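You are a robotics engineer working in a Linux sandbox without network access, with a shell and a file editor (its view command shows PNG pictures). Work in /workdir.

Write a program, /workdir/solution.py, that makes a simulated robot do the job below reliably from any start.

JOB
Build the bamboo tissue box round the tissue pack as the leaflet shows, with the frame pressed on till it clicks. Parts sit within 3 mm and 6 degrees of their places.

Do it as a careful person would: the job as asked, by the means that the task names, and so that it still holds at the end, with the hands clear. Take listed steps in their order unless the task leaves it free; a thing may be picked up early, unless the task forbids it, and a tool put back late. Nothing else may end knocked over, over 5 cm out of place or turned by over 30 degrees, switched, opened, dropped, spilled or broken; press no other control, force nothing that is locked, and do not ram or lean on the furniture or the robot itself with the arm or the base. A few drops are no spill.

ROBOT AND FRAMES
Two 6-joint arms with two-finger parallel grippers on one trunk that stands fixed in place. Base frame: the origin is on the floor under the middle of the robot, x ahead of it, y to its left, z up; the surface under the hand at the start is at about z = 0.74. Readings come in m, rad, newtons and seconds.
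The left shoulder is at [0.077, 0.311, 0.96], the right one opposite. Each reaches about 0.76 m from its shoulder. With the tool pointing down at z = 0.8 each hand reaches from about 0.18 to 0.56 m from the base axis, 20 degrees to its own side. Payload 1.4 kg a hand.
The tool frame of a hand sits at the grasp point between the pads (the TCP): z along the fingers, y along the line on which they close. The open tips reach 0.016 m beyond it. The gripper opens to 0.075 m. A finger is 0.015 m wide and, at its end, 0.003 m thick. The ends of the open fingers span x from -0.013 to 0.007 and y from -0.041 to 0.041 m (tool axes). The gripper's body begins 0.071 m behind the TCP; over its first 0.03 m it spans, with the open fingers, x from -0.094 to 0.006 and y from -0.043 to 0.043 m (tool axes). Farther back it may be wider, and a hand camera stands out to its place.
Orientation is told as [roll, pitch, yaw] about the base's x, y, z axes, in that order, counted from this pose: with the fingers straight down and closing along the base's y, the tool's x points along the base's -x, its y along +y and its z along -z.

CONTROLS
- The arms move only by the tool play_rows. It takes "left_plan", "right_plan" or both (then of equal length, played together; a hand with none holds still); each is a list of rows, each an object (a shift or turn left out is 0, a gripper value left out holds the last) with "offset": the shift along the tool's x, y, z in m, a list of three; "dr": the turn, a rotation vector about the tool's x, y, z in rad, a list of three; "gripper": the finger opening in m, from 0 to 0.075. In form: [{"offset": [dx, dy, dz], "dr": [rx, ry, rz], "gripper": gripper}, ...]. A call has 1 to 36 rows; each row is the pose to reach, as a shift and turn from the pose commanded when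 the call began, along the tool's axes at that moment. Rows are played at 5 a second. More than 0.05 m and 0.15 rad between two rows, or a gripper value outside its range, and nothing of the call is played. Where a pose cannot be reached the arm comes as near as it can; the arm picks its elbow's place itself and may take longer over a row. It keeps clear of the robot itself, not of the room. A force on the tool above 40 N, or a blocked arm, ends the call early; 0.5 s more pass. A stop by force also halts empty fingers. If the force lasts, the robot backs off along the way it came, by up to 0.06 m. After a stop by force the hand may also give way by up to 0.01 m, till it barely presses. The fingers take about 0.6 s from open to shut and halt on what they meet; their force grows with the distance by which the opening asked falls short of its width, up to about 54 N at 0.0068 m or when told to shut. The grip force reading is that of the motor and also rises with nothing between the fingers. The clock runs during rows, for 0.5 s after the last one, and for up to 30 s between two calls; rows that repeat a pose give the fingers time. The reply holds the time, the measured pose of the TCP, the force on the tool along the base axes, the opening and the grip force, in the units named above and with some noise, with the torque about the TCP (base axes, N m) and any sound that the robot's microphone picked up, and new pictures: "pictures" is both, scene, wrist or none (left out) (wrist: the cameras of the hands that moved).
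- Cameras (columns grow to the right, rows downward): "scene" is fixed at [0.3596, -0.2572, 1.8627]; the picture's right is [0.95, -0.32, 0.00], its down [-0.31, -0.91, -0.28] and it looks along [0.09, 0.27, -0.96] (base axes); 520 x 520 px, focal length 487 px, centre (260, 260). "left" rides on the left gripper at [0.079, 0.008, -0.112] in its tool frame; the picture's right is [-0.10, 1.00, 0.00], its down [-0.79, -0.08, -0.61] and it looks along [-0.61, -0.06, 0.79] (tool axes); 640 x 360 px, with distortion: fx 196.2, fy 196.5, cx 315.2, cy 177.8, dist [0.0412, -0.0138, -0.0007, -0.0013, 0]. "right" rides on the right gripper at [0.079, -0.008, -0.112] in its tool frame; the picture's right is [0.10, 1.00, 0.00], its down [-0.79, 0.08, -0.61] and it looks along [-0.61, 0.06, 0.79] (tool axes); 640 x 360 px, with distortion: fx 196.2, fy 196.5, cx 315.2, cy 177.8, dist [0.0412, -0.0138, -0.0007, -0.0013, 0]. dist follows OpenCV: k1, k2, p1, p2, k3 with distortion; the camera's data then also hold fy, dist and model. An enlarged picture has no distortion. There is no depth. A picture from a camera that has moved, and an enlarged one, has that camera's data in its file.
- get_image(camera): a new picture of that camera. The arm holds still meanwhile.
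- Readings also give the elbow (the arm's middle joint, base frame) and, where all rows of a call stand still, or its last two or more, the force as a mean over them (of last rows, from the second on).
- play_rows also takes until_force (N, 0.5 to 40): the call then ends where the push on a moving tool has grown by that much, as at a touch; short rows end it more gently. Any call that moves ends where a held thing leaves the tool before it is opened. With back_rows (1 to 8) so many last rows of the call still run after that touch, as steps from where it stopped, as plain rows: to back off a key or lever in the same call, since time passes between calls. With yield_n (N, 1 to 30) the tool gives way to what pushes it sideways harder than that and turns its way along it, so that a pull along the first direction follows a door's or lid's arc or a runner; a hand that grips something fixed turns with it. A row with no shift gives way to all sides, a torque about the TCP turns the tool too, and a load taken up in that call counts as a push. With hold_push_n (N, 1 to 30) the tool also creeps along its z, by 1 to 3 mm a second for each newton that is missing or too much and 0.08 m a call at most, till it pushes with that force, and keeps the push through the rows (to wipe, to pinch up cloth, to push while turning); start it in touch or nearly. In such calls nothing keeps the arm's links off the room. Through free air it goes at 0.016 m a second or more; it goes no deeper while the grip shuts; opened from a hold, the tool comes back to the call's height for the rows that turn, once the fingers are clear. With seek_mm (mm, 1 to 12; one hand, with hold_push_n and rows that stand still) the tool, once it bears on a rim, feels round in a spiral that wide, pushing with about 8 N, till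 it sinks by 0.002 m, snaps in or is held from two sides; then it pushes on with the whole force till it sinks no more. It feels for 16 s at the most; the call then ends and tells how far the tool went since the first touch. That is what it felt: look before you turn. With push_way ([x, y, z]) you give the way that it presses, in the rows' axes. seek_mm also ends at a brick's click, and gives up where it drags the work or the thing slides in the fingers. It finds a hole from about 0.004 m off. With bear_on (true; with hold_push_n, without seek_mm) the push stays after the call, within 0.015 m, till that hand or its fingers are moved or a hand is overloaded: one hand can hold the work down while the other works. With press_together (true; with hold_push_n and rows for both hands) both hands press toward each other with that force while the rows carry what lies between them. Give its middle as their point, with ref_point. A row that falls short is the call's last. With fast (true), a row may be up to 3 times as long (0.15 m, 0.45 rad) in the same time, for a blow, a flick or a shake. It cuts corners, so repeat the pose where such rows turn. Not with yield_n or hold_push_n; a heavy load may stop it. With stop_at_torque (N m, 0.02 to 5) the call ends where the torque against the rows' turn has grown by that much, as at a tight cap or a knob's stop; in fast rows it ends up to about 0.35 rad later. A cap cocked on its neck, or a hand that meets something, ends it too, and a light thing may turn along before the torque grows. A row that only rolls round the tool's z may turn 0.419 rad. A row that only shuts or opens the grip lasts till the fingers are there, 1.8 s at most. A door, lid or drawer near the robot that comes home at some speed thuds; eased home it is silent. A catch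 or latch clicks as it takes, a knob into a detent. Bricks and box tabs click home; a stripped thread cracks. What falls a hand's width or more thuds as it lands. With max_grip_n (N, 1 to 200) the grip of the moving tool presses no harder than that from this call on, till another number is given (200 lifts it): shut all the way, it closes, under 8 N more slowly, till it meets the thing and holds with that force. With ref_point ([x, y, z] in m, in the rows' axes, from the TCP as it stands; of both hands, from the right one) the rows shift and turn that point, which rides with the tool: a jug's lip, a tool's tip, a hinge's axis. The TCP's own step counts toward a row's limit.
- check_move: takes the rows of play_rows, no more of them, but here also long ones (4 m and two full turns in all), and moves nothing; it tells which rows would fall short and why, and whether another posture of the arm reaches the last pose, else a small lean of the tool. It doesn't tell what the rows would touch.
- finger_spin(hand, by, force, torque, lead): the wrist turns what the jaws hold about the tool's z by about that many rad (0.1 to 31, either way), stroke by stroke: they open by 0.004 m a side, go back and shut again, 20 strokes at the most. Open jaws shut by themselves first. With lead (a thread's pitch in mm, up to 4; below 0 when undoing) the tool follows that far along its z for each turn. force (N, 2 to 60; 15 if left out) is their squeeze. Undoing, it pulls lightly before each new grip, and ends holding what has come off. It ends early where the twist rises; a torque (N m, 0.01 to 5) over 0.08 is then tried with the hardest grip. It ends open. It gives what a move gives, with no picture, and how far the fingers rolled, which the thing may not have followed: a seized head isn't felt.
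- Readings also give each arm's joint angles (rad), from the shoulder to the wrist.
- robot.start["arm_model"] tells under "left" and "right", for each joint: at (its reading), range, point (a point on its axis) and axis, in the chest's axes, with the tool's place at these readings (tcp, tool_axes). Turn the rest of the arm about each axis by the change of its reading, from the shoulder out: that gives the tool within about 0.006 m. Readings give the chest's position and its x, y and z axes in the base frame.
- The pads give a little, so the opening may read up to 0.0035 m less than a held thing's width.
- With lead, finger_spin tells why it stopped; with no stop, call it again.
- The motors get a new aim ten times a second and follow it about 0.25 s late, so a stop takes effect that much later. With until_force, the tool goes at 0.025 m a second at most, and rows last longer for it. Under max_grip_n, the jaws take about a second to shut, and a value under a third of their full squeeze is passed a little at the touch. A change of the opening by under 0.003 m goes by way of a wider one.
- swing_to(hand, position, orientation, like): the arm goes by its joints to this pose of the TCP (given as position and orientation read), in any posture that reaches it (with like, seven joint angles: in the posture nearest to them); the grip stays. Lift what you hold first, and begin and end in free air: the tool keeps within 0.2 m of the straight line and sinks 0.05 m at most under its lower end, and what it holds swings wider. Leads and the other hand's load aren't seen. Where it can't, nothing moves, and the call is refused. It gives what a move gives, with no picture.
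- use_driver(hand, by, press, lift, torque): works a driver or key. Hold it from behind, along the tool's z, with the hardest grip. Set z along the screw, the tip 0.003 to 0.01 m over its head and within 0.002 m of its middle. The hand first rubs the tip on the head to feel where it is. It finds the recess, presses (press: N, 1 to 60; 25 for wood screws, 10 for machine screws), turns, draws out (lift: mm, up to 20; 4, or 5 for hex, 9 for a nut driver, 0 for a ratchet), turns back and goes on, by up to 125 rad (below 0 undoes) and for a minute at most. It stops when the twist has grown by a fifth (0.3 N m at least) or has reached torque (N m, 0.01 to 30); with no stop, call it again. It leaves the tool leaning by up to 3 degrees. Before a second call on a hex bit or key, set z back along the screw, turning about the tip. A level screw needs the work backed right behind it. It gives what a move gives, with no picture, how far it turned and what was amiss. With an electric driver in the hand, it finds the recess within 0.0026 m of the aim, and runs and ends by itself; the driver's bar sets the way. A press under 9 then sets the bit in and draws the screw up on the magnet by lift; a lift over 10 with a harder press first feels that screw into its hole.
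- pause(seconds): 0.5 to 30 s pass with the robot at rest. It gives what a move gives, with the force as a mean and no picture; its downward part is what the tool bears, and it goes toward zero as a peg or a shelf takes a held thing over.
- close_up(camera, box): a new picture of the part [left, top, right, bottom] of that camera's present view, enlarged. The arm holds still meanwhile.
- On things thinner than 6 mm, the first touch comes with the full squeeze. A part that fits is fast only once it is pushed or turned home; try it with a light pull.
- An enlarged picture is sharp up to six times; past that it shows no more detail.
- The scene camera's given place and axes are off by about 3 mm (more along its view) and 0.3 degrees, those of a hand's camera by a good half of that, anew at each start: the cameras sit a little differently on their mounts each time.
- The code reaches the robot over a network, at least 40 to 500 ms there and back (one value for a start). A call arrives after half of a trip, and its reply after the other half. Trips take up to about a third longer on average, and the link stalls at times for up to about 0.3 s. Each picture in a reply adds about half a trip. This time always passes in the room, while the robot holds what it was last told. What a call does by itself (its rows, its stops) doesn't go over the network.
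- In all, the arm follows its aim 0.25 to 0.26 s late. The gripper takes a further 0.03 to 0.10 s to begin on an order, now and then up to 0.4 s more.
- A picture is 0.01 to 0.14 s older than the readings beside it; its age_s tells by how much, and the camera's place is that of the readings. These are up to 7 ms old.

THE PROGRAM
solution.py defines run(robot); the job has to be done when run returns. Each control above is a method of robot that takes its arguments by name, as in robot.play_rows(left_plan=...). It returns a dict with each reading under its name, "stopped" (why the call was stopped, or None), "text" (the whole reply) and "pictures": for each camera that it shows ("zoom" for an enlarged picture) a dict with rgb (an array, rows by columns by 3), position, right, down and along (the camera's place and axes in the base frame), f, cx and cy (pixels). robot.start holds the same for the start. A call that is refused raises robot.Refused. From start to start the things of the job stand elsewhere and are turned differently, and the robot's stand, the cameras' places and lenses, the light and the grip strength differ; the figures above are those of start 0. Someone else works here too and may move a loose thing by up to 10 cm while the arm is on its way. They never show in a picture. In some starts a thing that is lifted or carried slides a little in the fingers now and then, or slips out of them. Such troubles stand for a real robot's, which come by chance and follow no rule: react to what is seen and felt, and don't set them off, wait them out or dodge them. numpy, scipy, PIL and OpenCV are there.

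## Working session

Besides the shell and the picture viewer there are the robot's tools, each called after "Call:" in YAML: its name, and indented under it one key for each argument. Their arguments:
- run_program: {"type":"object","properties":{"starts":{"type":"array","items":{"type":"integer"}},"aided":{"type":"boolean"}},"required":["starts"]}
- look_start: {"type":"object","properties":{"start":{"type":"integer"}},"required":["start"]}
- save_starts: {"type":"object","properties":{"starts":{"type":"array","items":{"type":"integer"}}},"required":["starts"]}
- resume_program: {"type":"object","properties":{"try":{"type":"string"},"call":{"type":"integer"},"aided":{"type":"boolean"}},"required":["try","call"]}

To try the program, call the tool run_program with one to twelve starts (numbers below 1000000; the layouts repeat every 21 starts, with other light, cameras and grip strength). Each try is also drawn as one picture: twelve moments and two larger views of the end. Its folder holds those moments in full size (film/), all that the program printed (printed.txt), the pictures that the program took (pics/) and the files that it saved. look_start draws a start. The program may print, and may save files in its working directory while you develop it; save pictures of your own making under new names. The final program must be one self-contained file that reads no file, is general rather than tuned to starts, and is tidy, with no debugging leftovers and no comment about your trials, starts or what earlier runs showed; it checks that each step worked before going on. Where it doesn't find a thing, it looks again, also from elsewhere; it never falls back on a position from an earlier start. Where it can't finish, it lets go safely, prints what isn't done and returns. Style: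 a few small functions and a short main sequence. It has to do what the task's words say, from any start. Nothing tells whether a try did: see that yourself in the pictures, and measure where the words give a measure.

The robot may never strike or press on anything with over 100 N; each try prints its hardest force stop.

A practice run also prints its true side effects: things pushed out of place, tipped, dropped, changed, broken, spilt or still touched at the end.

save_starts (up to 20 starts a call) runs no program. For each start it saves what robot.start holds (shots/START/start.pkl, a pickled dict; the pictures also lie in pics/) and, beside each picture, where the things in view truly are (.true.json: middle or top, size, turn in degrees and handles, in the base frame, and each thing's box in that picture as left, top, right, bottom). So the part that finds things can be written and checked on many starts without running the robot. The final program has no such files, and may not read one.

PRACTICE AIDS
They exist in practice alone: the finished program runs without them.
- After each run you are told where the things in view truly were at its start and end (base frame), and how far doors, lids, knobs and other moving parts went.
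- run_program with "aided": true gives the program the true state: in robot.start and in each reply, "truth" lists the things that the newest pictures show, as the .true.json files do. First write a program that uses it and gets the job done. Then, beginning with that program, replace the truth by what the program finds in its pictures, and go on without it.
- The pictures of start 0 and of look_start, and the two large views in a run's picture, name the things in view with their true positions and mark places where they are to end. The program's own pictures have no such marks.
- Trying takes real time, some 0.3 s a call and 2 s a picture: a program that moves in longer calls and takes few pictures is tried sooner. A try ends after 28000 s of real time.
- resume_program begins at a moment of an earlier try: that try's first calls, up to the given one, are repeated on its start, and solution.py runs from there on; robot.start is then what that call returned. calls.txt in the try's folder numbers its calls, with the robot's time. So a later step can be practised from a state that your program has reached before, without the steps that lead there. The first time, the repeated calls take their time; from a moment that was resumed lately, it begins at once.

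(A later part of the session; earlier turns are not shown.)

Call:
run_program:
  starts: [422,423,424,425,426,427,428,429,430,431,432,433]

```text
start 422: the program ran to its end; ended at 926 s after 497 calls; force stops 0; side effects: none; picture: runs/050_start422/film.png
truly, at the start (base frame, m): floor board middle [0.474, -0.057, 0.751], turned 163.0 degrees; grooved post middle [0.599, 0.261, 0.794], turned -126.0 degrees; grooved post middle [0.567, 0.217, 0.794], turned -36.0 degrees; grooved post middle [0.534, 0.172, 0.794], turned -36.0 degrees; grooved post middle [0.502, 0.127, 0.794], turned 54.0 degrees; short panel middle [0.401, -0.255, 0.783], turned -76.0 degrees; short panel middle [0.441, -0.245, 0.783], turned -76.0 degrees; long panel middle [0.482, -0.235, 0.783], turned -76.0 degrees; long panel middle [0.523, -0.225, 0.783], turned -76.0 degrees; tissue pack middle [0.678, -0.143, 0.765], turned 47.0 degrees; press plate middle [0.711, 0.251, 0.745], turned 101.0 degrees; slotted lid middle [0.759, 0.066, 0.747], turned -88.0 degrees; box frame middle [0.575, -0.442, 0.746], turned -40.0 degrees; panel rack middle [0.462, -0.24, 0.75], turned -76.0 degrees; post stand middle [0.55, 0.194, 0.749], turned -126.0 degrees
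truly, at the end (base frame, m): floor board middle [0.293, -0.005, 0.751], turned -135.0 degrees; grooved post middle [0.213, -0.016, 0.792], turned 134.0 degrees; grooved post middle [0.304, 0.074, 0.792], turned 46.0 degrees; grooved post middle [0.282, -0.085, 0.792], turned -135.0 degrees; short panel middle [0.248, -0.051, 0.793], turned 135.0 degrees; short panel middle [0.339, 0.039, 0.793], turned 135.0 degrees; long panel middle [0.328, -0.041, 0.793], turned 45.0 degrees; long panel middle [0.259, 0.029, 0.793], turned 45.0 degrees; tissue pack middle [0.293, -0.005, 0.781], turned 45.0 degrees; press plate middle [0.292, -0.005, 0.811], turned -135.0 degrees; slotted lid middle [0.293, -0.006, 0.844], turned 45.0 degrees; box frame middle [0.293, -0.005, 0.837], turned 45.0 degrees

start 423: the program ran to its end; ended at 850 s after 504 calls; force stops 0; side effects: none; picture: runs/050_start423/film.png
truly, at the start (base frame, m): floor board middle [0.401, 0.035, 0.751], turned 2.0 degrees; grooved post middle [0.443, 0.337, 0.794], turned -124.0 degrees; grooved post middle [0.413, 0.291, 0.794], turned -34.0 degrees; grooved post middle [0.382, 0.245, 0.794], turned -34.0 degrees; grooved post middle [0.352, 0.199, 0.794], turned 56.0 degrees; short panel middle [0.476, -0.187, 0.783], turned -98.0 degrees; short panel middle [0.517, -0.193, 0.783], turned -98.0 degrees; long panel middle [0.559, -0.199, 0.783], turned -98.0 degrees; long panel middle [0.6, -0.205, 0.783], turned -98.0 degrees; tissue pack middle [0.615, 0.457, 0.765], turned 98.0 degrees; press plate middle [0.586, 0.324, 0.745], turned 4.0 degrees; slotted lid middle [0.694, 0.028, 0.747], turned -40.0 degrees; box frame middle [0.527, -0.429, 0.746], turned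 5.0 degrees; post stand middle [0.397, 0.268, 0.749], turned -124.0 degrees; panel rack middle [0.538, -0.196, 0.75], turned -98.0 degrees
truly, at the end (base frame, m): floor board middle [0.301, 0.005, 0.751], turned 45.0 degrees; grooved post middle [0.221, -0.007, 0.792], turned 135.0 degrees; grooved post middle [0.31, 0.085, 0.793], turned 46.0 degrees; grooved post middle [0.38, 0.015, 0.792], turned -45.0 degrees; grooved post middle [0.29, -0.076, 0.793], turned -135.0 degrees; short panel middle [0.255, -0.041, 0.793], turned 136.0 degrees; short panel middle [0.346, 0.05, 0.793], turned 136.0 degrees; long panel middle [0.336, -0.03, 0.793], turned -135.0 degrees; long panel middle [0.266, 0.039, 0.793], turned 45.0 degrees; tissue pack middle [0.302, 0.005, 0.781], turned -135.0 degrees; press plate middle [0.3, 0.005, 0.811], turned 45.0 degrees; slotted lid middle [0.3, 0.005, 0.844], turned 45.0 degrees; box frame middle [0.301, 0.005, 0.837], turned 45.0 degrees

start 424: the program ran to its end; ended at 894 s after 509 calls; force stops 0; side effects: none; picture: runs/050_start424/film.png
truly, at the start (base frame, m): floor board middle [0.432, 0.122, 0.751], turned -53.0 degrees; grooved post middle [0.524, 0.434, 0.794], turned -84.0 degrees; grooved post middle [0.53, 0.38, 0.794], turned 6.0 degrees; grooved post middle [0.536, 0.325, 0.794], turned 6.0 degrees; grooved post middle [0.542, 0.27, 0.794], turned 96.0 degrees; short panel middle [0.558, -0.085, 0.783], turned -115.0 degrees; short panel middle [0.596, -0.103, 0.783], turned -115.0 degrees; long panel middle [0.634, -0.121, 0.783], turned -115.0 degrees; long panel middle [0.672, -0.139, 0.783], turned -115.0 degrees; tissue pack middle [0.394, 0.316, 0.765], turned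 -4.0 degrees; press plate middle [0.71, 0.482, 0.745], turned 139.0 degrees; slotted lid middle [0.631, 0.074, 0.747], turned -107.0 degrees; box frame middle [0.504, -0.316, 0.746], turned -98.0 degrees; post stand middle [0.533, 0.352, 0.749], turned -84.0 degrees
truly, at the end (base frame, m): floor board middle [0.304, 0.0, 0.751], turned 45.0 degrees; grooved post middle [0.294, -0.08, 0.792], turned -135.0 degrees; grooved post middle [0.384, 0.011, 0.792], turned -45.0 degrees; grooved post middle [0.225, -0.011, 0.792], turned 134.0 degrees; grooved post middle [0.315, 0.08, 0.792], turned 46.0 degrees; short panel middle [0.259, -0.046, 0.793], turned -45.0 degrees; short panel middle [0.35, 0.045, 0.793], turned -46.0 degrees; long panel middle [0.339, -0.034, 0.793], turned -135.0 degrees; long panel middle [0.27, 0.034, 0.793], turned -135.0 degrees; tissue pack middle [0.306, 0.0, 0.781], turned 45.0 degrees; press plate middle [0.304, -0.001, 0.811], turned -134.0 degrees; slotted lid middle [0.304, 0.0, 0.844], turned -135.0 degrees; box frame middle [0.304, 0.0, 0.837], turned -135.0 degrees

start 425: the program ran to its end; ended at 1007 s after 531 calls; force stops 0; side effects: none; picture: runs/050_start425/film.png
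truly, at the start (base frame, m): floor board middle [0.478, 0.133, 0.751], turned -118.0 degrees; grooved post middle [0.356, 0.436, 0.794], turned -65.0 degrees; grooved post middle [0.379, 0.386, 0.794], turned 25.0 degrees; grooved post middle [0.403, 0.336, 0.794], turned 25.0 degrees; grooved post middle [0.426, 0.286, 0.794], turned 115.0 degrees; short panel middle [0.515, -0.116, 0.783], turned -81.0 degrees; short panel middle [0.556, -0.11, 0.783], turned -81.0 degrees; long panel middle [0.598, -0.103, 0.783], turned -81.0 degrees; long panel middle [0.639, -0.097, 0.783], turned -81.0 degrees; tissue pack middle [0.634, 0.312, 0.765], turned -115.0 degrees; press plate middle [0.527, 0.406, 0.745], turned -102.0 degrees; slotted lid middle [0.664, 0.164, 0.747], turned 84.0 degrees; box frame middle [0.546, -0.289, 0.746], turned 7.0 degrees; post stand middle [0.391, 0.361, 0.749], turned -65.0 degrees
truly, at the end (base frame, m): floor board middle [0.299, -0.002, 0.751], turned -135.0 degrees; grooved post middle [0.289, -0.082, 0.792], turned -136.0 degrees; grooved post middle [0.379, 0.009, 0.792], turned -44.0 degrees; grooved post middle [0.31, 0.078, 0.792], turned 45.0 degrees; grooved post middle [0.219, -0.012, 0.792], turned 135.0 degrees; short panel middle [0.254, -0.046, 0.793], turned -45.0 degrees; long panel middle [0.264, 0.034, 0.793], turned 45.0 degrees; tissue pack middle [0.3, -0.002, 0.781], turned -135.0 degrees; press plate middle [0.299, -0.002, 0.811], turned -135.0 degrees; slotted lid middle [0.299, -0.002, 0.844], turned 45.0 degrees; box frame middle [0.299, -0.002, 0.837], turned 45.0 degrees

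start 426: the program ran to its end; ended at 809 s after 443 calls; force stops 0; side effects: none; picture: runs/050_start426/film.png
truly, at the start (base frame, m): floor board middle [0.368, -0.034, 0.751], turned -152.0 degrees; grooved post middle [0.444, 0.27, 0.794], turned -103.0 degrees; grooved post middle [0.431, 0.217, 0.794], turned -13.0 degrees; grooved post middle [0.419, 0.163, 0.794], turned -13.0 degrees; grooved post middle [0.406, 0.11, 0.794], turned 77.0 degrees; short panel middle [0.412, -0.275, 0.783], turned -76.0 degrees; short panel middle [0.453, -0.265, 0.783], turned -76.0 degrees; long panel middle [0.493, -0.255, 0.783], turned -76.0 degrees; long panel middle [0.534, -0.245, 0.783], turned -76.0 degrees; tissue pack middle [0.645, 0.097, 0.765], turned 43.0 degrees; press plate middle [0.604, 0.245, 0.745], turned -12.0 degrees; slotted lid middle [0.623, -0.041, 0.747], turned -22.0 degrees; box frame middle [0.423, -0.499, 0.746], turned -74.0 degrees; panel rack middle [0.473, -0.26, 0.75], turned -76.0 degrees; post stand middle [0.425, 0.19, 0.749], turned -103.0 degrees
truly, at the end (base frame, m): floor board middle [0.303, -0.003, 0.751], turned -135.0 degrees; grooved post middle [0.223, -0.014, 0.792], turned 135.0 degrees; grooved post middle [0.313, 0.077, 0.792], turned 46.0 degrees; grooved post middle [0.383, 0.008, 0.792], turned -44.0 degrees; grooved post middle [0.293, -0.083, 0.792], turned -135.0 degrees; short panel middle [0.258, -0.049, 0.793], turned 135.0 degrees; short panel middle [0.348, 0.042, 0.793], turned 135.0 degrees; long panel middle [0.338, -0.038, 0.793], turned 45.0 degrees; long panel middle [0.268, 0.031, 0.793], turned 45.0 degrees; tissue pack middle [0.302, -0.003, 0.781], turned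 45.0 degrees; press plate middle [0.302, -0.004, 0.811], turned 45.0 degrees; slotted lid middle [0.303, -0.003, 0.844], turned 45.0 degrees; box frame middle [0.303, -0.003, 0.837], turned 45.0 degrees

start 427: the program ran to its end; ended at 1049 s after 526 calls; force stops 0; side effects: none; picture: runs/050_start427/film.png
truly, at the start (base frame, m): floor board middle [0.396, 0.004, 0.751], turned -155.0 degrees; grooved post middle [0.444, 0.332, 0.794], turned -75.0 degrees; grooved post middle [0.458, 0.279, 0.794], turned 15.0 degrees; grooved post middle [0.473, 0.226, 0.794], turned 15.0 degrees; grooved post middle [0.487, 0.173, 0.794], turned 105.0 degrees; short panel middle [0.457, -0.237, 0.783], turned -70.0 degrees; short panel middle [0.496, -0.222, 0.783], turned -70.0 degrees; long panel middle [0.536, -0.208, 0.783], turned -70.0 degrees; long panel middle [0.575, -0.193, 0.783], turned -70.0 degrees; tissue pack middle [0.604, -0.031, 0.765], turned 96.0 degrees; press plate middle [0.72, 0.333, 0.745], turned -80.0 degrees; slotted lid middle [0.755, 0.088, 0.747], turned -57.0 degrees; box frame middle [0.753, -0.174, 0.746], turned 88.0 degrees; post stand middle [0.466, 0.252, 0.749], turned -75.0 degrees; panel rack middle [0.516, -0.215, 0.75], turned -70.0 degrees
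truly, at the end (base frame, m): floor board middle [0.3, 0.002, 0.751], turned -135.0 degrees; grooved post middle [0.31, 0.082, 0.792], turned 45.0 degrees; grooved post middle [0.379, 0.013, 0.792], turned -47.0 degrees; grooved post middle [0.22, -0.009, 0.792], turned 135.0 degrees; short panel middle [0.255, -0.043, 0.793], turned 136.0 degrees; short panel middle [0.345, 0.048, 0.793], turned 135.0 degrees; long panel middle [0.334, -0.032, 0.793], turned -134.0 degrees; long panel middle [0.264, 0.037, 0.793], turned -135.0 degrees; tissue pack middle [0.301, 0.003, 0.781], turned 45.0 degrees; press plate middle [0.3, 0.003, 0.811], turned 46.0 degrees; slotted lid middle [0.3, 0.003, 0.844], turned -135.0 degrees; box frame middle [0.3, 0.002, 0.837], turned -135.0 degrees

start 428: the program ran to its end; ended at 920 s after 518 calls; force stops 0; side effects: none; picture: runs/050_start428/film.png
truly, at the start (base frame, m): floor board middle [0.734, 0.1, 0.751], turned 27.0 degrees; grooved post middle [0.496, 0.303, 0.794], turned -97.0 degrees; grooved post middle [0.49, 0.248, 0.794], turned -7.0 degrees; grooved post middle [0.483, 0.193, 0.794], turned -7.0 degrees; grooved post middle [0.476, 0.139, 0.794], turned 83.0 degrees; short panel middle [0.492, -0.158, 0.783], turned -110.0 degrees; short panel middle [0.531, -0.172, 0.783], turned -110.0 degrees; long panel middle [0.571, -0.187, 0.783], turned -110.0 degrees; long panel middle [0.61, -0.201, 0.783], turned -110.0 degrees; tissue pack middle [0.576, 0.363, 0.765], turned -95.0 degrees; press plate middle [0.374, -0.01, 0.745], turned 161.0 degrees; slotted lid middle [0.751, -0.166, 0.747], turned -26.0 degrees; box frame middle [0.449, -0.389, 0.746], turned -109.0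 degrees; post stand middle [0.486, 0.221, 0.749], turned -97.0 degrees
truly, at the end (base frame, m): floor board middle [0.304, -0.004, 0.751], turned 45.0 degrees; grooved post middle [0.224, -0.014, 0.792], turned 135.0 degrees; grooved post middle [0.314, 0.076, 0.792], turned 45.0 degrees; grooved post middle [0.384, 0.007, 0.792], turned -46.0 degrees; grooved post middle [0.293, -0.084, 0.792], turned -134.0 degrees; short panel middle [0.258, -0.049, 0.793], turned 135.0 degrees; short panel middle [0.349, 0.042, 0.793], turned 135.0 degrees; long panel middle [0.338, -0.038, 0.793], turned -135.0 degrees; long panel middle [0.269, 0.031, 0.793], turned -135.0 degrees; tissue pack middle [0.303, -0.003, 0.781], turned -135.0 degrees; press plate middle [0.302, -0.004, 0.811], turned -135.0 degrees; slotted lid middle [0.305, -0.003, 0.844], turned 45.0 degrees; box frame middle [0.304, -0.004, 0.837], turned -135.0 degrees

start 429: the program ran to its end; ended at 930 s after 520 calls; force stops 0; side effects: none; picture: runs/050_start429/film.png
truly, at the start (base frame, m): floor board middle [0.519, 0.055, 0.751], turned -9.0 degrees; grooved post middle [0.391, 0.372, 0.794], turned -108.0 degrees; grooved post middle [0.373, 0.32, 0.794], turned -18.0 degrees; grooved post middle [0.356, 0.268, 0.794], turned -18.0 degrees; grooved post middle [0.339, 0.215, 0.794], turned 72.0 degrees; short panel middle [0.469, -0.148, 0.783], turned -93.0 degrees; short panel middle [0.511, -0.15, 0.783], turned -93.0 degrees; long panel middle [0.553, -0.152, 0.783], turned -93.0 degrees; long panel middle [0.595, -0.155, 0.783], turned -93.0 degrees; tissue pack middle [0.704, 0.236, 0.765], turned -89.0 degrees; press plate middle [0.669, 0.443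, 0.745], turned 174.0 degrees; slotted lid middle [0.566, 0.249, 0.747], turned 65.0 degrees; box frame middle [0.486, -0.352, 0.746], turned -141.0 degrees; post stand middle [0.365, 0.294, 0.749], turned -108.0 degrees
truly, at the end (base frame, m): floor board middle [0.303, 0.003, 0.751], turned 45.0 degrees; grooved post middle [0.224, -0.008, 0.792], turned 134.0 degrees; grooved post middle [0.314, 0.083, 0.792], turned 47.0 degrees; grooved post middle [0.383, 0.014, 0.792], turned -44.0 degrees; grooved post middle [0.293, -0.077, 0.792], turned -136.0 degrees; short panel middle [0.259, -0.043, 0.793], turned 135.0 degrees; short panel middle [0.349, 0.049, 0.793], turned 135.0 degrees; long panel middle [0.339, -0.032, 0.793], turned 45.0 degrees; long panel middle [0.269, 0.037, 0.793], turned 45.0 degrees; tissue pack middle [0.304, 0.003, 0.781], turned 45.0 degrees; press plate middle [0.304, 0.004, 0.811], turned 45.0 degrees; slotted lid middle [0.304, 0.003, 0.844], turned 45.0 degrees; box frame middle [0.303, 0.003, 0.837], turned -135.0 degrees

start 430: the program ran to its end; ended at 751 s after 461 calls; force stops 0; side effects: none; picture: runs/050_start430/film.png
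truly, at the start (base frame, m): floor board middle [0.36, 0.062, 0.751], turned -177.0 degrees; grooved post middle [0.37, 0.327, 0.794], turned -65.0 degrees; grooved post middle [0.393, 0.277, 0.794], turned 25.0 degrees; grooved post middle [0.416, 0.227, 0.794], turned 25.0 degrees; grooved post middle [0.439, 0.177, 0.794], turned 115.0 degrees; short panel middle [0.452, -0.095, 0.783], turned -90.0 degrees; short panel middle [0.494, -0.095, 0.783], turned -90.0 degrees; long panel middle [0.536, -0.095, 0.783], turned -90.0 degrees; long panel middle [0.578, -0.095, 0.783], turned -90.0 degrees; tissue pack middle [0.6, 0.29, 0.765], turned -84.0 degrees; press plate middle [0.643, 0.446, 0.745], turned 46.0 degrees; slotted lid middle [0.552, 0.065, 0.747], turned -105.0 degrees; box frame middle [0.486, -0.279, 0.746], turned 83.0 degrees; panel rack middle [0.515, -0.095, 0.75], turned -90.0 degrees; post stand middle [0.405, 0.252, 0.749], turned -65.0 degrees
truly, at the end (base frame, m): floor board middle [0.303, 0.004, 0.751], turned -135.0 degrees; grooved post middle [0.292, -0.076, 0.792], turned -135.0 degrees; grooved post middle [0.384, 0.014, 0.792], turned -45.0 degrees; grooved post middle [0.315, 0.084, 0.792], turned 45.0 degrees; grooved post middle [0.224, -0.006, 0.792], turned 134.0 degrees; short panel middle [0.258, -0.041, 0.793], turned 135.0 degrees; short panel middle [0.35, 0.049, 0.793], turned 134.0 degrees; long panel middle [0.338, -0.031, 0.793], turned -136.0 degrees; long panel middle [0.27, 0.039, 0.793], turned -136.0 degrees; tissue pack middle [0.303, 0.004, 0.781], turned 45.0 degrees; press plate middle [0.304, 0.005, 0.811], turned -135.0 degrees; slotted lid middle [0.303, 0.005, 0.844], turned -136.0 degrees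; box frame middle [0.303, 0.004, 0.837], turned 44.0 degrees

start 431: the program ran to its end; ended at 880 s after 470 calls; force stops 0; side effects: none; picture: runs/050_start431/film.png
truly, at the start (base frame, m): floor board middle [0.372, 0.042, 0.751], turned 107.0 degrees; grooved post middle [0.398, 0.44, 0.794], turned -95.0 degrees; grooved post middle [0.393, 0.385, 0.794], turned -5.0 degrees; grooved post middle [0.388, 0.33, 0.794], turned -5.0 degrees; grooved post middle [0.384, 0.275, 0.794], turned 85.0 degrees; short panel middle [0.501, -0.084, 0.783], turned -85.0 degrees; short panel middle [0.543, -0.08, 0.783], turned -85.0 degrees; long panel middle [0.584, -0.076, 0.783], turned -85.0 degrees; long panel middle [0.626, -0.073, 0.783], turned -85.0 degrees; tissue pack middle [0.527, 0.404, 0.765], turned -11.0 degrees; press plate middle [0.686, 0.436, 0.745], turned 125.0 degrees; slotted lid middle [0.557, 0.188, 0.747], turned -13.0 degrees; box frame middle [0.607, -0.268, 0.746], turned -162.0 degrees; post stand middle [0.391, 0.357, 0.749], turned -95.0 degrees; panel rack middle [0.564, -0.078, 0.75], turned -85.0 degrees
truly, at the end (base frame, m): floor board middle [0.316, 0.002, 0.751], turned -134.0 degrees; grooved post middle [0.236, -0.009, 0.792], turned 136.0 degrees; grooved post middle [0.396, 0.014, 0.792], turned -44.0 degrees; grooved post middle [0.326, 0.082, 0.792], turned 46.0 degrees; grooved post middle [0.306, -0.078, 0.792], turned -135.0 degrees; short panel middle [0.271, -0.043, 0.793], turned -44.0 degrees; short panel middle [0.36, 0.047, 0.793], turned 136.0 degrees; long panel middle [0.351, -0.032, 0.793], turned -134.0 degrees; tissue pack middle [0.318, 0.002, 0.781], turned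 46.0 degrees; press plate middle [0.318, 0.002, 0.811], turned 45.0 degrees; slotted lid middle [0.315, 0.002, 0.844], turned 46.0 degrees; box frame middle [0.316, 0.002, 0.837], turned -135.0 degrees

start 432: the program ran to its end; ended at 306 s after 122 calls; force stops 0; side effects: none; picture: runs/050_start432/film.png
truly, at the start (base frame, m): floor board middle [0.322, -0.024, 0.751], turned 163.0 degrees; grooved post middle [0.49, 0.313, 0.794], turned -75.0 degrees; grooved post middle [0.504, 0.26, 0.794], turned 15.0 degrees; grooved post middle [0.518, 0.207, 0.794], turned 15.0 degrees; grooved post middle [0.532, 0.153, 0.794], turned 105.0 degrees; short panel middle [0.488, -0.198, 0.783], turned -88.0 degrees; short panel middle [0.53, -0.197, 0.783], turned -88.0 degrees; long panel middle [0.572, -0.195, 0.783], turned -88.0 degrees; long panel middle [0.614, -0.193, 0.783], turned -88.0 degrees; tissue pack middle [0.665, 0.33, 0.765], turned 145.0 degrees; press plate middle [0.503, 0.452, 0.745], turned 81.0 degrees; slotted lid middle [0.621, 0.013, 0.747], turned -101.0 degrees; box frame middle [0.614, -0.364, 0.746], turned -84.0 degrees; post stand middle [0.511, 0.233, 0.749], turned -75.0 degrees
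truly, at the end (base frame, m): floor board middle [0.298, 0.002, 0.751], turned -135.0 degrees; grooved post middle [0.49, 0.313, 0.794], turned -75.0 degrees; grooved post middle [0.504, 0.26, 0.794], turned 15.0 degrees; grooved post middle [0.518, 0.207, 0.794], turned 15.0 degrees; grooved post middle [0.532, 0.153, 0.794], turned 105.0 degrees; short panel middle [0.488, -0.198, 0.783], turned -88.0 degrees; short panel middle [0.53, -0.197, 0.783], turned -88.0 degrees; long panel middle [0.572, -0.195, 0.783], turned -88.0 degrees; long panel middle [0.614, -0.193, 0.783], turned -88.0 degrees; tissue pack middle [0.417, 0.2, 0.765], turned 90.0 degrees; press plate middle [0.503, 0.452, 0.745], turned 81.0 degrees; slotted lid middle [0.621, 0.013, 0.747], turned -101.0 degrees; box frame middle [0.614, -0.364, 0.746], turned -84.0 degrees
Stopped, as the board is not where it was. Not done: fit the pack, fit post 1 of 4, fit post 2 of 4, fit post 3 of 4, fit post 4 of 4, fit the plate, fit short panel 1 of 2, fit short panel 2 of 2, fit long panel 1 of 2, fit long panel 2 of 2, fit the frame, press the frame home, fit the lid.

start 433: the program ran to its end; ended at 789 s after 467 calls; force stops 0; side effects: none; picture: runs/050_start433/film.png
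truly, at the start (base frame, m): floor board middle [0.468, -0.092, 0.751], turned 14.0 degrees; grooved post middle [0.456, 0.193, 0.794], turned -58.0 degrees; grooved post middle [0.485, 0.146, 0.794], turned 32.0 degrees; grooved post middle [0.514, 0.099, 0.794], turned 32.0 degrees; grooved post middle [0.542, 0.052, 0.794], turned 122.0 degrees; short panel middle [0.435, -0.258, 0.783], turned -87.0 degrees; short panel middle [0.477, -0.255, 0.783], turned -87.0 degrees; long panel middle [0.519, -0.253, 0.783], turned -87.0 degrees; long panel middle [0.561, -0.251, 0.783], turned -87.0 degrees; tissue pack middle [0.383, 0.368, 0.765], turned 2.0 degrees; press plate middle [0.724, 0.08, 0.745], turned -92.0 degrees; slotted lid middle [0.71, 0.363, 0.747], turned -59.0 degrees; box frame middle [0.57, -0.418, 0.746], turned -15.0 degrees; panel rack middle [0.498, -0.254, 0.75], turned -87.0 degrees; post stand middle [0.499, 0.123, 0.749], turned -58.0 degrees
truly, at the end (base frame, m): floor board middle [0.298, -0.003, 0.751], turned 45.0 degrees; grooved post middle [0.287, -0.083, 0.792], turned -136.0 degrees; grooved post middle [0.378, 0.008, 0.792], turned -44.0 degrees; grooved post middle [0.308, 0.077, 0.792], turned 45.0 degrees; grooved post middle [0.218, -0.014, 0.792], turned 134.0 degrees; short panel middle [0.253, -0.049, 0.793], turned 135.0 degrees; short panel middle [0.343, 0.042, 0.793], turned 135.0 degrees; long panel middle [0.333, -0.038, 0.793], turned 45.0 degrees; long panel middle [0.264, 0.031, 0.793], turned 45.0 degrees; tissue pack middle [0.297, -0.003, 0.781], turned 45.0 degrees; press plate middle [0.298, -0.003, 0.811], turned 46.0 degrees; slotted lid middle [0.298, -0.003, 0.844], turned 45.0 degrees; box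 frame middle [0.298, -0.003, 0.837], turned 45.0 degrees
```

```bash
cd /workdir; cp solution.py dev/solution_050.py; cp -r src dev/src_bak18; ls runs/050_start432 runs/050_start432/pics | head -120; cat runs/050_start432/printed.txt; tail -40 runs/050_start432/calls.txt
```

```text
runs/050_start432:
calls.txt
film
film.png
pics
printed.txt
solution.py

runs/050_start432/pics:
000_left.json
000_left.png
000_right.json
000_right.png
000_scene.json
000_scene.png
007_scene.json
007_scene.png
008_zoom.json
008_zoom.png
009_zoom.json
009_zoom.png
010_zoom.json
010_zoom.png
011_zoom.json
011_zoom.png
013_zoom.json
013_zoom.png
014_zoom.json
014_zoom.png
015_zoom.json
015_zoom.png
019_zoom.json
019_zoom.png
021_zoom.json
021_zoom.png
025_zoom.json
025_zoom.png
029_zoom.json
029_zoom.png
033_zoom.json
033_zoom.png
037_zoom.json
037_zoom.png
041_zoom.json
041_zoom.png
047_zoom.json
047_zoom.png
049_zoom.json
049_zoom.png
053_zoom.json
053_zoom.png
057_zoom.json
057_zoom.png
061_zoom.json
061_zoom.png
065_zoom.json
065_zoom.png
071_zoom.json
071_zoom.png
074_scene.json
074_scene.png
075_zoom.json
075_zoom.png
079_zoom.json
079_zoom.png
082_zoom.json
082_zoom.png
089_zoom.json
089_zoom.png
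093_zoom.json
093_zoom.png
100_zoom.json
100_zoom.png
106_zoom.json
106_zoom.png
109_zoom.json
109_zoom.png
116_zoom.json
116_zoom.png
120_zoom.json
120_zoom.png
123_zoom.json
123_zoom.png
126_scene.json
126_scene.png
129_zoom.json
129_zoom.png
132_scene.json
132_scene.png
135_zoom.json
135_zoom.png
138_scene.json
138_scene.png
141_zoom.json
141_zoom.png
145_zoom.json
145_zoom.png
150_zoom.json
150_zoom.png
Stopped, as the board is not where it was. Not done: fit the pack, fit post 1 of 4, fit post 2 of 4, fit post 3 of 4, fit post 4 of 4, fit the plate, fit short panel 1 of 2, fit short panel 2 of 2, fit long panel 1 of 2, fit long panel 2 of 2, fit the frame, press the frame home, fit the lid.
83 202.6 s close_up
84 205.6 s play_rows
85 206.9 s pause
86 207.3 s close_up
87 208.8 s play_rows
88 210.8 s play_rows
89 212.9 s play_rows
90 214.1 s play_rows
91 215.4 s pause
92 215.8 s close_up
93 223.6 s play_rows
94 224.9 s pause
95 225.2 s close_up
96 227.5 s play_rows
97 228.8 s pause
98 229.2 s close_up
99 237.1 s play_rows
100 237.4 s get_image
101 246.0 s play_rows
102 247.4 s pause
103 247.7 s close_up
104 255.4 s play_rows
105 255.7 s get_image
106 264.3 s play_rows
107 265.6 s pause
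108 265.9 s close_up
109 273.5 s play_rows
110 273.8 s get_image
111 282.3 s play_rows
112 283.6 s pause
113 283.9 s close_up
114 289.0 s play_rows
115 290.3 s pause
116 290.6 s close_up
117 293.5 s play_rows
118 294.5 s play_rows
119 296.1 s play_rows
120 297.4 s pause
121 297.7 s close_up
122 305.9 s play_rows
```

```bash
cd /workdir; cat src/g_steps.py
```

```text
# ---------------------------------------------------------------- handling one part

SQUEEZE = {"pack": 20}
SETTLED = (0.002, 0.002, 0.002, 0.02, 0.02, 0.04)
ROCKING = ((0.009, 0), (0.012, 0.003), (0.018, -0.003), (0.021, 0))

# For each seat, in mm, four heights over its bottom: its rim, where a try pushes to, where the part has entered, and where
# it may be let go; then the play along and across the part. With FREE play, nothing but the aim sets the part.
Seat = namedtuple("Seat", "rim probe entered home along across")
FREE = 9
SEATS = {kind: Seat(*np.array(sizes) / 1000) for kind, sizes in {
    "pack": (6, -1, 3, 3, FREE, 1.5), "post": (10, 3, 6, 5, 1.1, 1.1), "plate": (0, -2, 5, 5, FREE, FREE),
    "short panel": (75, 69.5, 72.5, 3.5, 2, 0.6), "long panel": (75, 69.5, 72.5, 3.5, 2, 0.6), "frame": (8, 3, 7, 7, 1.5, 1.5),
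    "lid": (6, 0, 3, 3, 2, 2), "rack": (14, 5, 11.5, 8, 2, 0.7)}.items()}


def seat_in(base, kind):
    return SEATS["rack" if base.kind == "rack" else kind]


def unguided(kind):
    return np.array([SEATS[kind].along, SEATS[kind].across]) == FREE / 1000


def above(arm, tool, height):
    raised = arm.within_reach(shifted(tool, Z * height), 0.01)
    if raised is None:
        raise Trouble("no room above")
    return raised


def must_see(arm, body, *others, **options):
    """Looks at a body; a post or a panel that is not in its place is from then on sought as a fallen one."""
    if not arm.look(body, *others, **options):
        if body.kind in HOLDERS:
            body.base, body.fallen = None, True
        raise Trouble(f"the {body.kind} is not where it was")


def check_grooves(arm, post):
    found = find_grooves(arm.view, post, arm.bench.without(post) + gripper(arm.tool, arm.gap), 0.04).pose
    axis = 0 if upright(post.pose) else 2
    if found[:3, axis] @ post.pose[:3, axis] < 0.5:
        post.pose = found
        if post is arm.load:
            arm.grip = arm.first_grip = inv(arm.tool) @ found
            arm.grasp = arm.grasp._replace(tool=inv(arm.grip))
        raise Trouble("the post faces another way")


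def hover(arm, body, hold, gap):
    """Brings the hand over a pose on a part, looking at it from high up and again from near."""
    for least in (400, 320):
        before = body.pose
        way, others = arm.way_up(body.pose @ hold, arm.cargo()), Relief(arm.bench.without(arm.load, *arm.bench.group(body)), 0.0)
        if way is None or arm.room(way[0]) < 0 or not arm.fits(way[0], gap, others):
            raise Trouble(f"the {body.kind} has been moved")
        if least == 400:
            arm.travel(way[-1], gap=None if arm.load else gap)
            must_see(arm, body.base or body, least=least)
        else:
            arm.follow(way[:1:-1] or way[-1:], pace=0.02, rest=1)
            arm.note_lag()
            must_see(arm, body, least=least)
    if norm(gap_between(body.pose, before)[:2]) > 0.01:
        raise Trouble(f"the {body.kind} has been moved")
    if body.kind == "post":
        check_grooves(arm, body)


def descend(arm, body, hold):
    """Lowers the fingers round a part; if one of them lands on it, they try again a little to either side."""
    strays = []
    for aside in (0, 0, 0.0012, -0.0012, 0.0022, -0.0022, 0):
        goal = body.pose @ hold @ pose(Y * (aside - np.mean(strays or 0)))
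        arm.steer(above(arm, goal, 0.016 if strays else 0.024))
        arm.feel(goal, 12)
        miss = gap_between(arm.tool, goal)
        strays.append(miss[:3] @ goal[:3, 1])
        print("   at", mm(miss), body.kind, round((inv(body.pose @ hold) @ arm.tool)[1, 3] * 1000, 1), aside)  # DEBUG
        if miss[2] < 0.0032:
            return
        arm.steer(above(arm, goal, miss[2] + 0.006))
        if miss[2] > 0.009:
            break
    raise Trouble(f"the fingers met something above the {body.kind}")


def grip(arm, body, grasp):
    hover(arm, body, grasp.tool, grasp.gap)
    descend(arm, body, grasp.tool)
    arm.set_gap(0.0, max_grip_n=SQUEEZE.get(body.kind, 200))
    if not arm.closed_on(grasp):
        arm.set_gap(grasp.gap)
        raise Trouble(f"the fingers did not close on the {body.kind}")
    arm.grasp = grasp


def pick(body, move):
    arm, lift = move.arm, 0.008 + (seat_in(body.base, body.kind).rim if body.base else 0.014 * body.fallen)
    grip(arm, body, move.grasp)
    miss = gap_between(inv(arm.tool) @ body.pose @ move.grasp.tool, np.eye(4)) * (1, 0, 1, 0, 1, 0)
    arm.grip = arm.first_grip = nudged(np.eye(4), miss) @ inv(move.grasp.tool)
    arm.load, body.base, body.fallen = body, None, False
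    arm.line(shifted(arm.true(arm.command), Z * lift), pace=0.005)
    if arm.look(body) and body.kind == "post" and not upright(body.pose):
        check_grooves(arm, body)


def release(arm):
    arm.load = None
    arm.set_gap(arm.grasp.gap)
    arm.line(above(arm, arm.tool, 0.03), pace=0.01)


def set_down(arm, place):
    body = arm.load
    arm.travel(above(arm, place @ inv(arm.grip), 0.015))
    arm.look(body)
    arm.feel(shifted(place, -Z * 0.002) @ inv(arm.grip), 8)
    if body.points()[:, 2].min() > TABLE + {"lid": 0.011, "post": 0.016}.get(body.kind, 0.005):
        raise Trouble(f"something lies under the {body.kind}")
    release(arm)
    body.pose, body.fallen = landed(body.kind, body.pose, Z, []), body.kind in HOLDERS
    if not body.fallen:
        must_see(arm, body, loose={body: PUSHED / 4})


class Search:
    """Guesses at how far a seat lies off the aim (along, across, turned), weighed by the tries that missed it."""

    def __init__(self, kind, seat):
        half = np.vstack(SHAPES[kind].corners).max(axis=0)
        self.play = np.vstack([(np.array([1, 0, s * half[1]]) / seat.along, np.array([0, 1, s * half[0]]) / seat.across) for s in (-1, 1)])
        self.guesses = np.random.default_rng(0).standard_t(3, (800, 3)) * (0.0005, 0.0005, 0.005)
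        self.weights, self.aim, self.strays = np.ones(800), np.zeros(3), [np.zeros(3)]

    def fits(self, offset):
        return np.abs((self.guesses - offset) @ self.play.T).max(axis=1) < 1

    def missed(self, tried):
        """Aims anew at the likeliest guess, allowing for how the hand has strayed from its aims."""
        self.weights *= np.where(self.fits(tried), 0.15, 0.99)
        self.strays.append(tried - self.aim)
        likeliest = max(self.guesses, key=lambda guess: self.weights @ self.fits(guess) - norm(guess[:2]) * 1000)
        self.aim = likeliest - np.mean(self.strays, axis=0)


def lower_in(arm, base, place):
    """Tries about a seat till the part in hand sinks into it."""
    body, levels = arm.load, seat_in(base, arm.load.kind)
    search, trim, foot = Search(body.kind, levels), np.zeros(3), np.vstack(body.shape.corners) * (1, 1, 0)

    def goal(height, offset=(0, 0, 0)):
        return base.pose @ place @ flat(offset[0], offset[1], height, offset[2]) @ inv(arm.grip)

    def miss():
        return gap_between(inv(base.pose @ place) @ body.pose, np.eye(4))[[0, 1, 5]]

    def sinks(height, enough, offset, **options):
        arm.steer(goal(height, offset), **options)
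        print("   down", round(height * 1000), "top", round(apply(inv(base.pose @ place) @ body.pose, foot)[:, 2].max() * 1000, 1), "off", mm(np.r_[offset[:2], 0, 0, 0, offset[2]])[[0, 1, 5]], mm(gap_between(inv(base.pose @ place) @ body.pose, np.eye(4))), arm.force)  # DEBUG
        return apply(inv(base.pose @ place) @ body.pose, foot)[:, 2].max() < enough

    def runs_freely(offset, unloaded):
        """A panel must not bear on a post's top. It is then rocked, so that an end that has pushed a post aside finds the groove."""
        if body.kind in PANELS and base.kind == "board":
            if arm.force[2] > unloaded + 4.5:
                return False
            arm.follow([nudged(goal(levels.rim - depth, offset + Y * aside), arm.lag) for depth, aside in ROCKING], pace=0.0015)
        return True

    arm.travel(above(arm, goal(levels.rim), 0.025))
    must_see(arm, base, body)
    for attempt in range(7 if body.kind in PANELS else 12):
        if arm.steer(goal(levels.rim + 0.005)) or gap_between(arm.tool, goal(levels.rim))[2] > 0.011:
            raise Trouble(f"the {body.kind} meets something above its seat")
        arm.note_lag()
        if attempt % 3 == 0 or body.kind in PANELS:
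            must_see(arm, base, body)
        offset, unloaded = search.aim + trim, arm.force[2]
        arm.steer(goal(levels.rim + 0.002, offset))
        tried = miss()
        print("   tried", mm(np.r_[tried[:2], 0, 0, 0, tried[2]])[[0, 1, 5]], "grip", mm(gap_between(arm.grip, inv(arm.grasp.tool))))  # DEBUG
        entered = sinks(levels.probe, levels.entered, offset) and runs_freely(offset, unloaded)
        if entered and sinks(-0.002, levels.home, offset, until_force=15):
            off = miss()[:2] * unguided(body.kind)
            if norm(off) < 0.001 + 0.0001 * attempt:
                return
            trim[:2] -= 0.7 * off
        else:
            search.missed(tried)
        arm.steer(goal(levels.rim + 0.005, offset))
        if arm.adrift:
            arm.settle(arm.command)
    raise Trouble(f"the {body.kind} does not go in")


def in_place(body, at):
    miss, leeway = gap_between(body.pose, at), 0.002 if unguided(body.kind).any() else 0.003
    return norm(miss[:2]) < leeway and abs(miss[2]) < min(SEATS[body.kind].home, 0.005) and norm(miss[3:]) < 0.06


def sits_well(arm, body, place):
    """Looks at a part that has been let go, if need be from farther up too."""
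    base = body.base
    for rise in (0, 0.03):
        if rise:
            arm.line(above(arm, arm.tool, rise), pace=0.01)
        body.pose = base.pose @ place
        seen = arm.look(base, body, loose={body: SETTLED})
        print("SEATED", body.kind, seen, mm(gap_between(inv(base.pose) @ body.pose, place)))  # DEBUG
        if seen and in_place(body, base.pose @ place):
            body.pose = base.pose @ place
            return True
    return False


def seat(arm, at, base):
    body, place = arm.load, inv(base.pose) @ at
    lower_in(arm, base, place)
    release(arm)
    body.base = base
    if not sits_well(arm, body, place) and body.kind != "frame":
        body.pose, body.base, body.fallen = levelled(body.pose, max(body.pose[2, 3], TABLE + place[2, 3])), None, True
        raise Trouble(f"the {body.kind} does not sit in its place")


def drag(body, pull):
    """Draws a part over the table; tells whether it was then seen about where it should be."""
    arm, hold = pull.arm, inv(body.pose) @ pull.tool
    hover(arm, body, hold, 0.0)
    descend(arm, body, hold)
    start = shifted(body.pose @ hold, -Z * 0.005)
    arm.steer(start)
    arm.feel(shifted(start, pull.stroke), 20)
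    arm.line(above(arm, arm.tool, 0.03), pace=0.01)
    body.pose = shifted(body.pose, pull.stroke * (1 - 0.012 / norm(pull.stroke)))
    return arm.look(body, loose={body: PUSHED}, least=480)


def tow(holder, move):
    arm, shift = move.arm, move.place[:3, 3] - holder.pose[:3, 3]
    grip(arm, holder, move.grasp)
    start = arm.tool
    arm.feel(shifted(holder.pose @ move.grasp.tool, shift), 18)
    arm.bench.shift(holder, shifted(holder.pose, gap_between(arm.tool, start)[:3] * (1, 1, 0)))
    release(arm)
    must_see(arm, holder, loose={holder: PUSHED / 4}, least=400)


def let_go(arm):
    """Lowers what the hand holds till it rests on something, and opens."""
    body = arm.load
    arm.feel(shifted(arm.tool, Z * (TABLE - body.points()[:, 2].min())), 8)
    release(arm)
    arm.bench.drop(body)


def press(arm, body, hold):
    """Presses on a part with shut fingertips; the soft arm turns the depth of the command into force."""
    hover(arm, body, hold, 0.0)
    arm.steer(shifted(body.pose @ hold, Z * 0.004))
    arm.steer(shifted(body.pose @ hold, -Z * 0.015), pace=0.002, rest=2)
    arm.line(above(arm, body.pose @ hold, 0.02))
```

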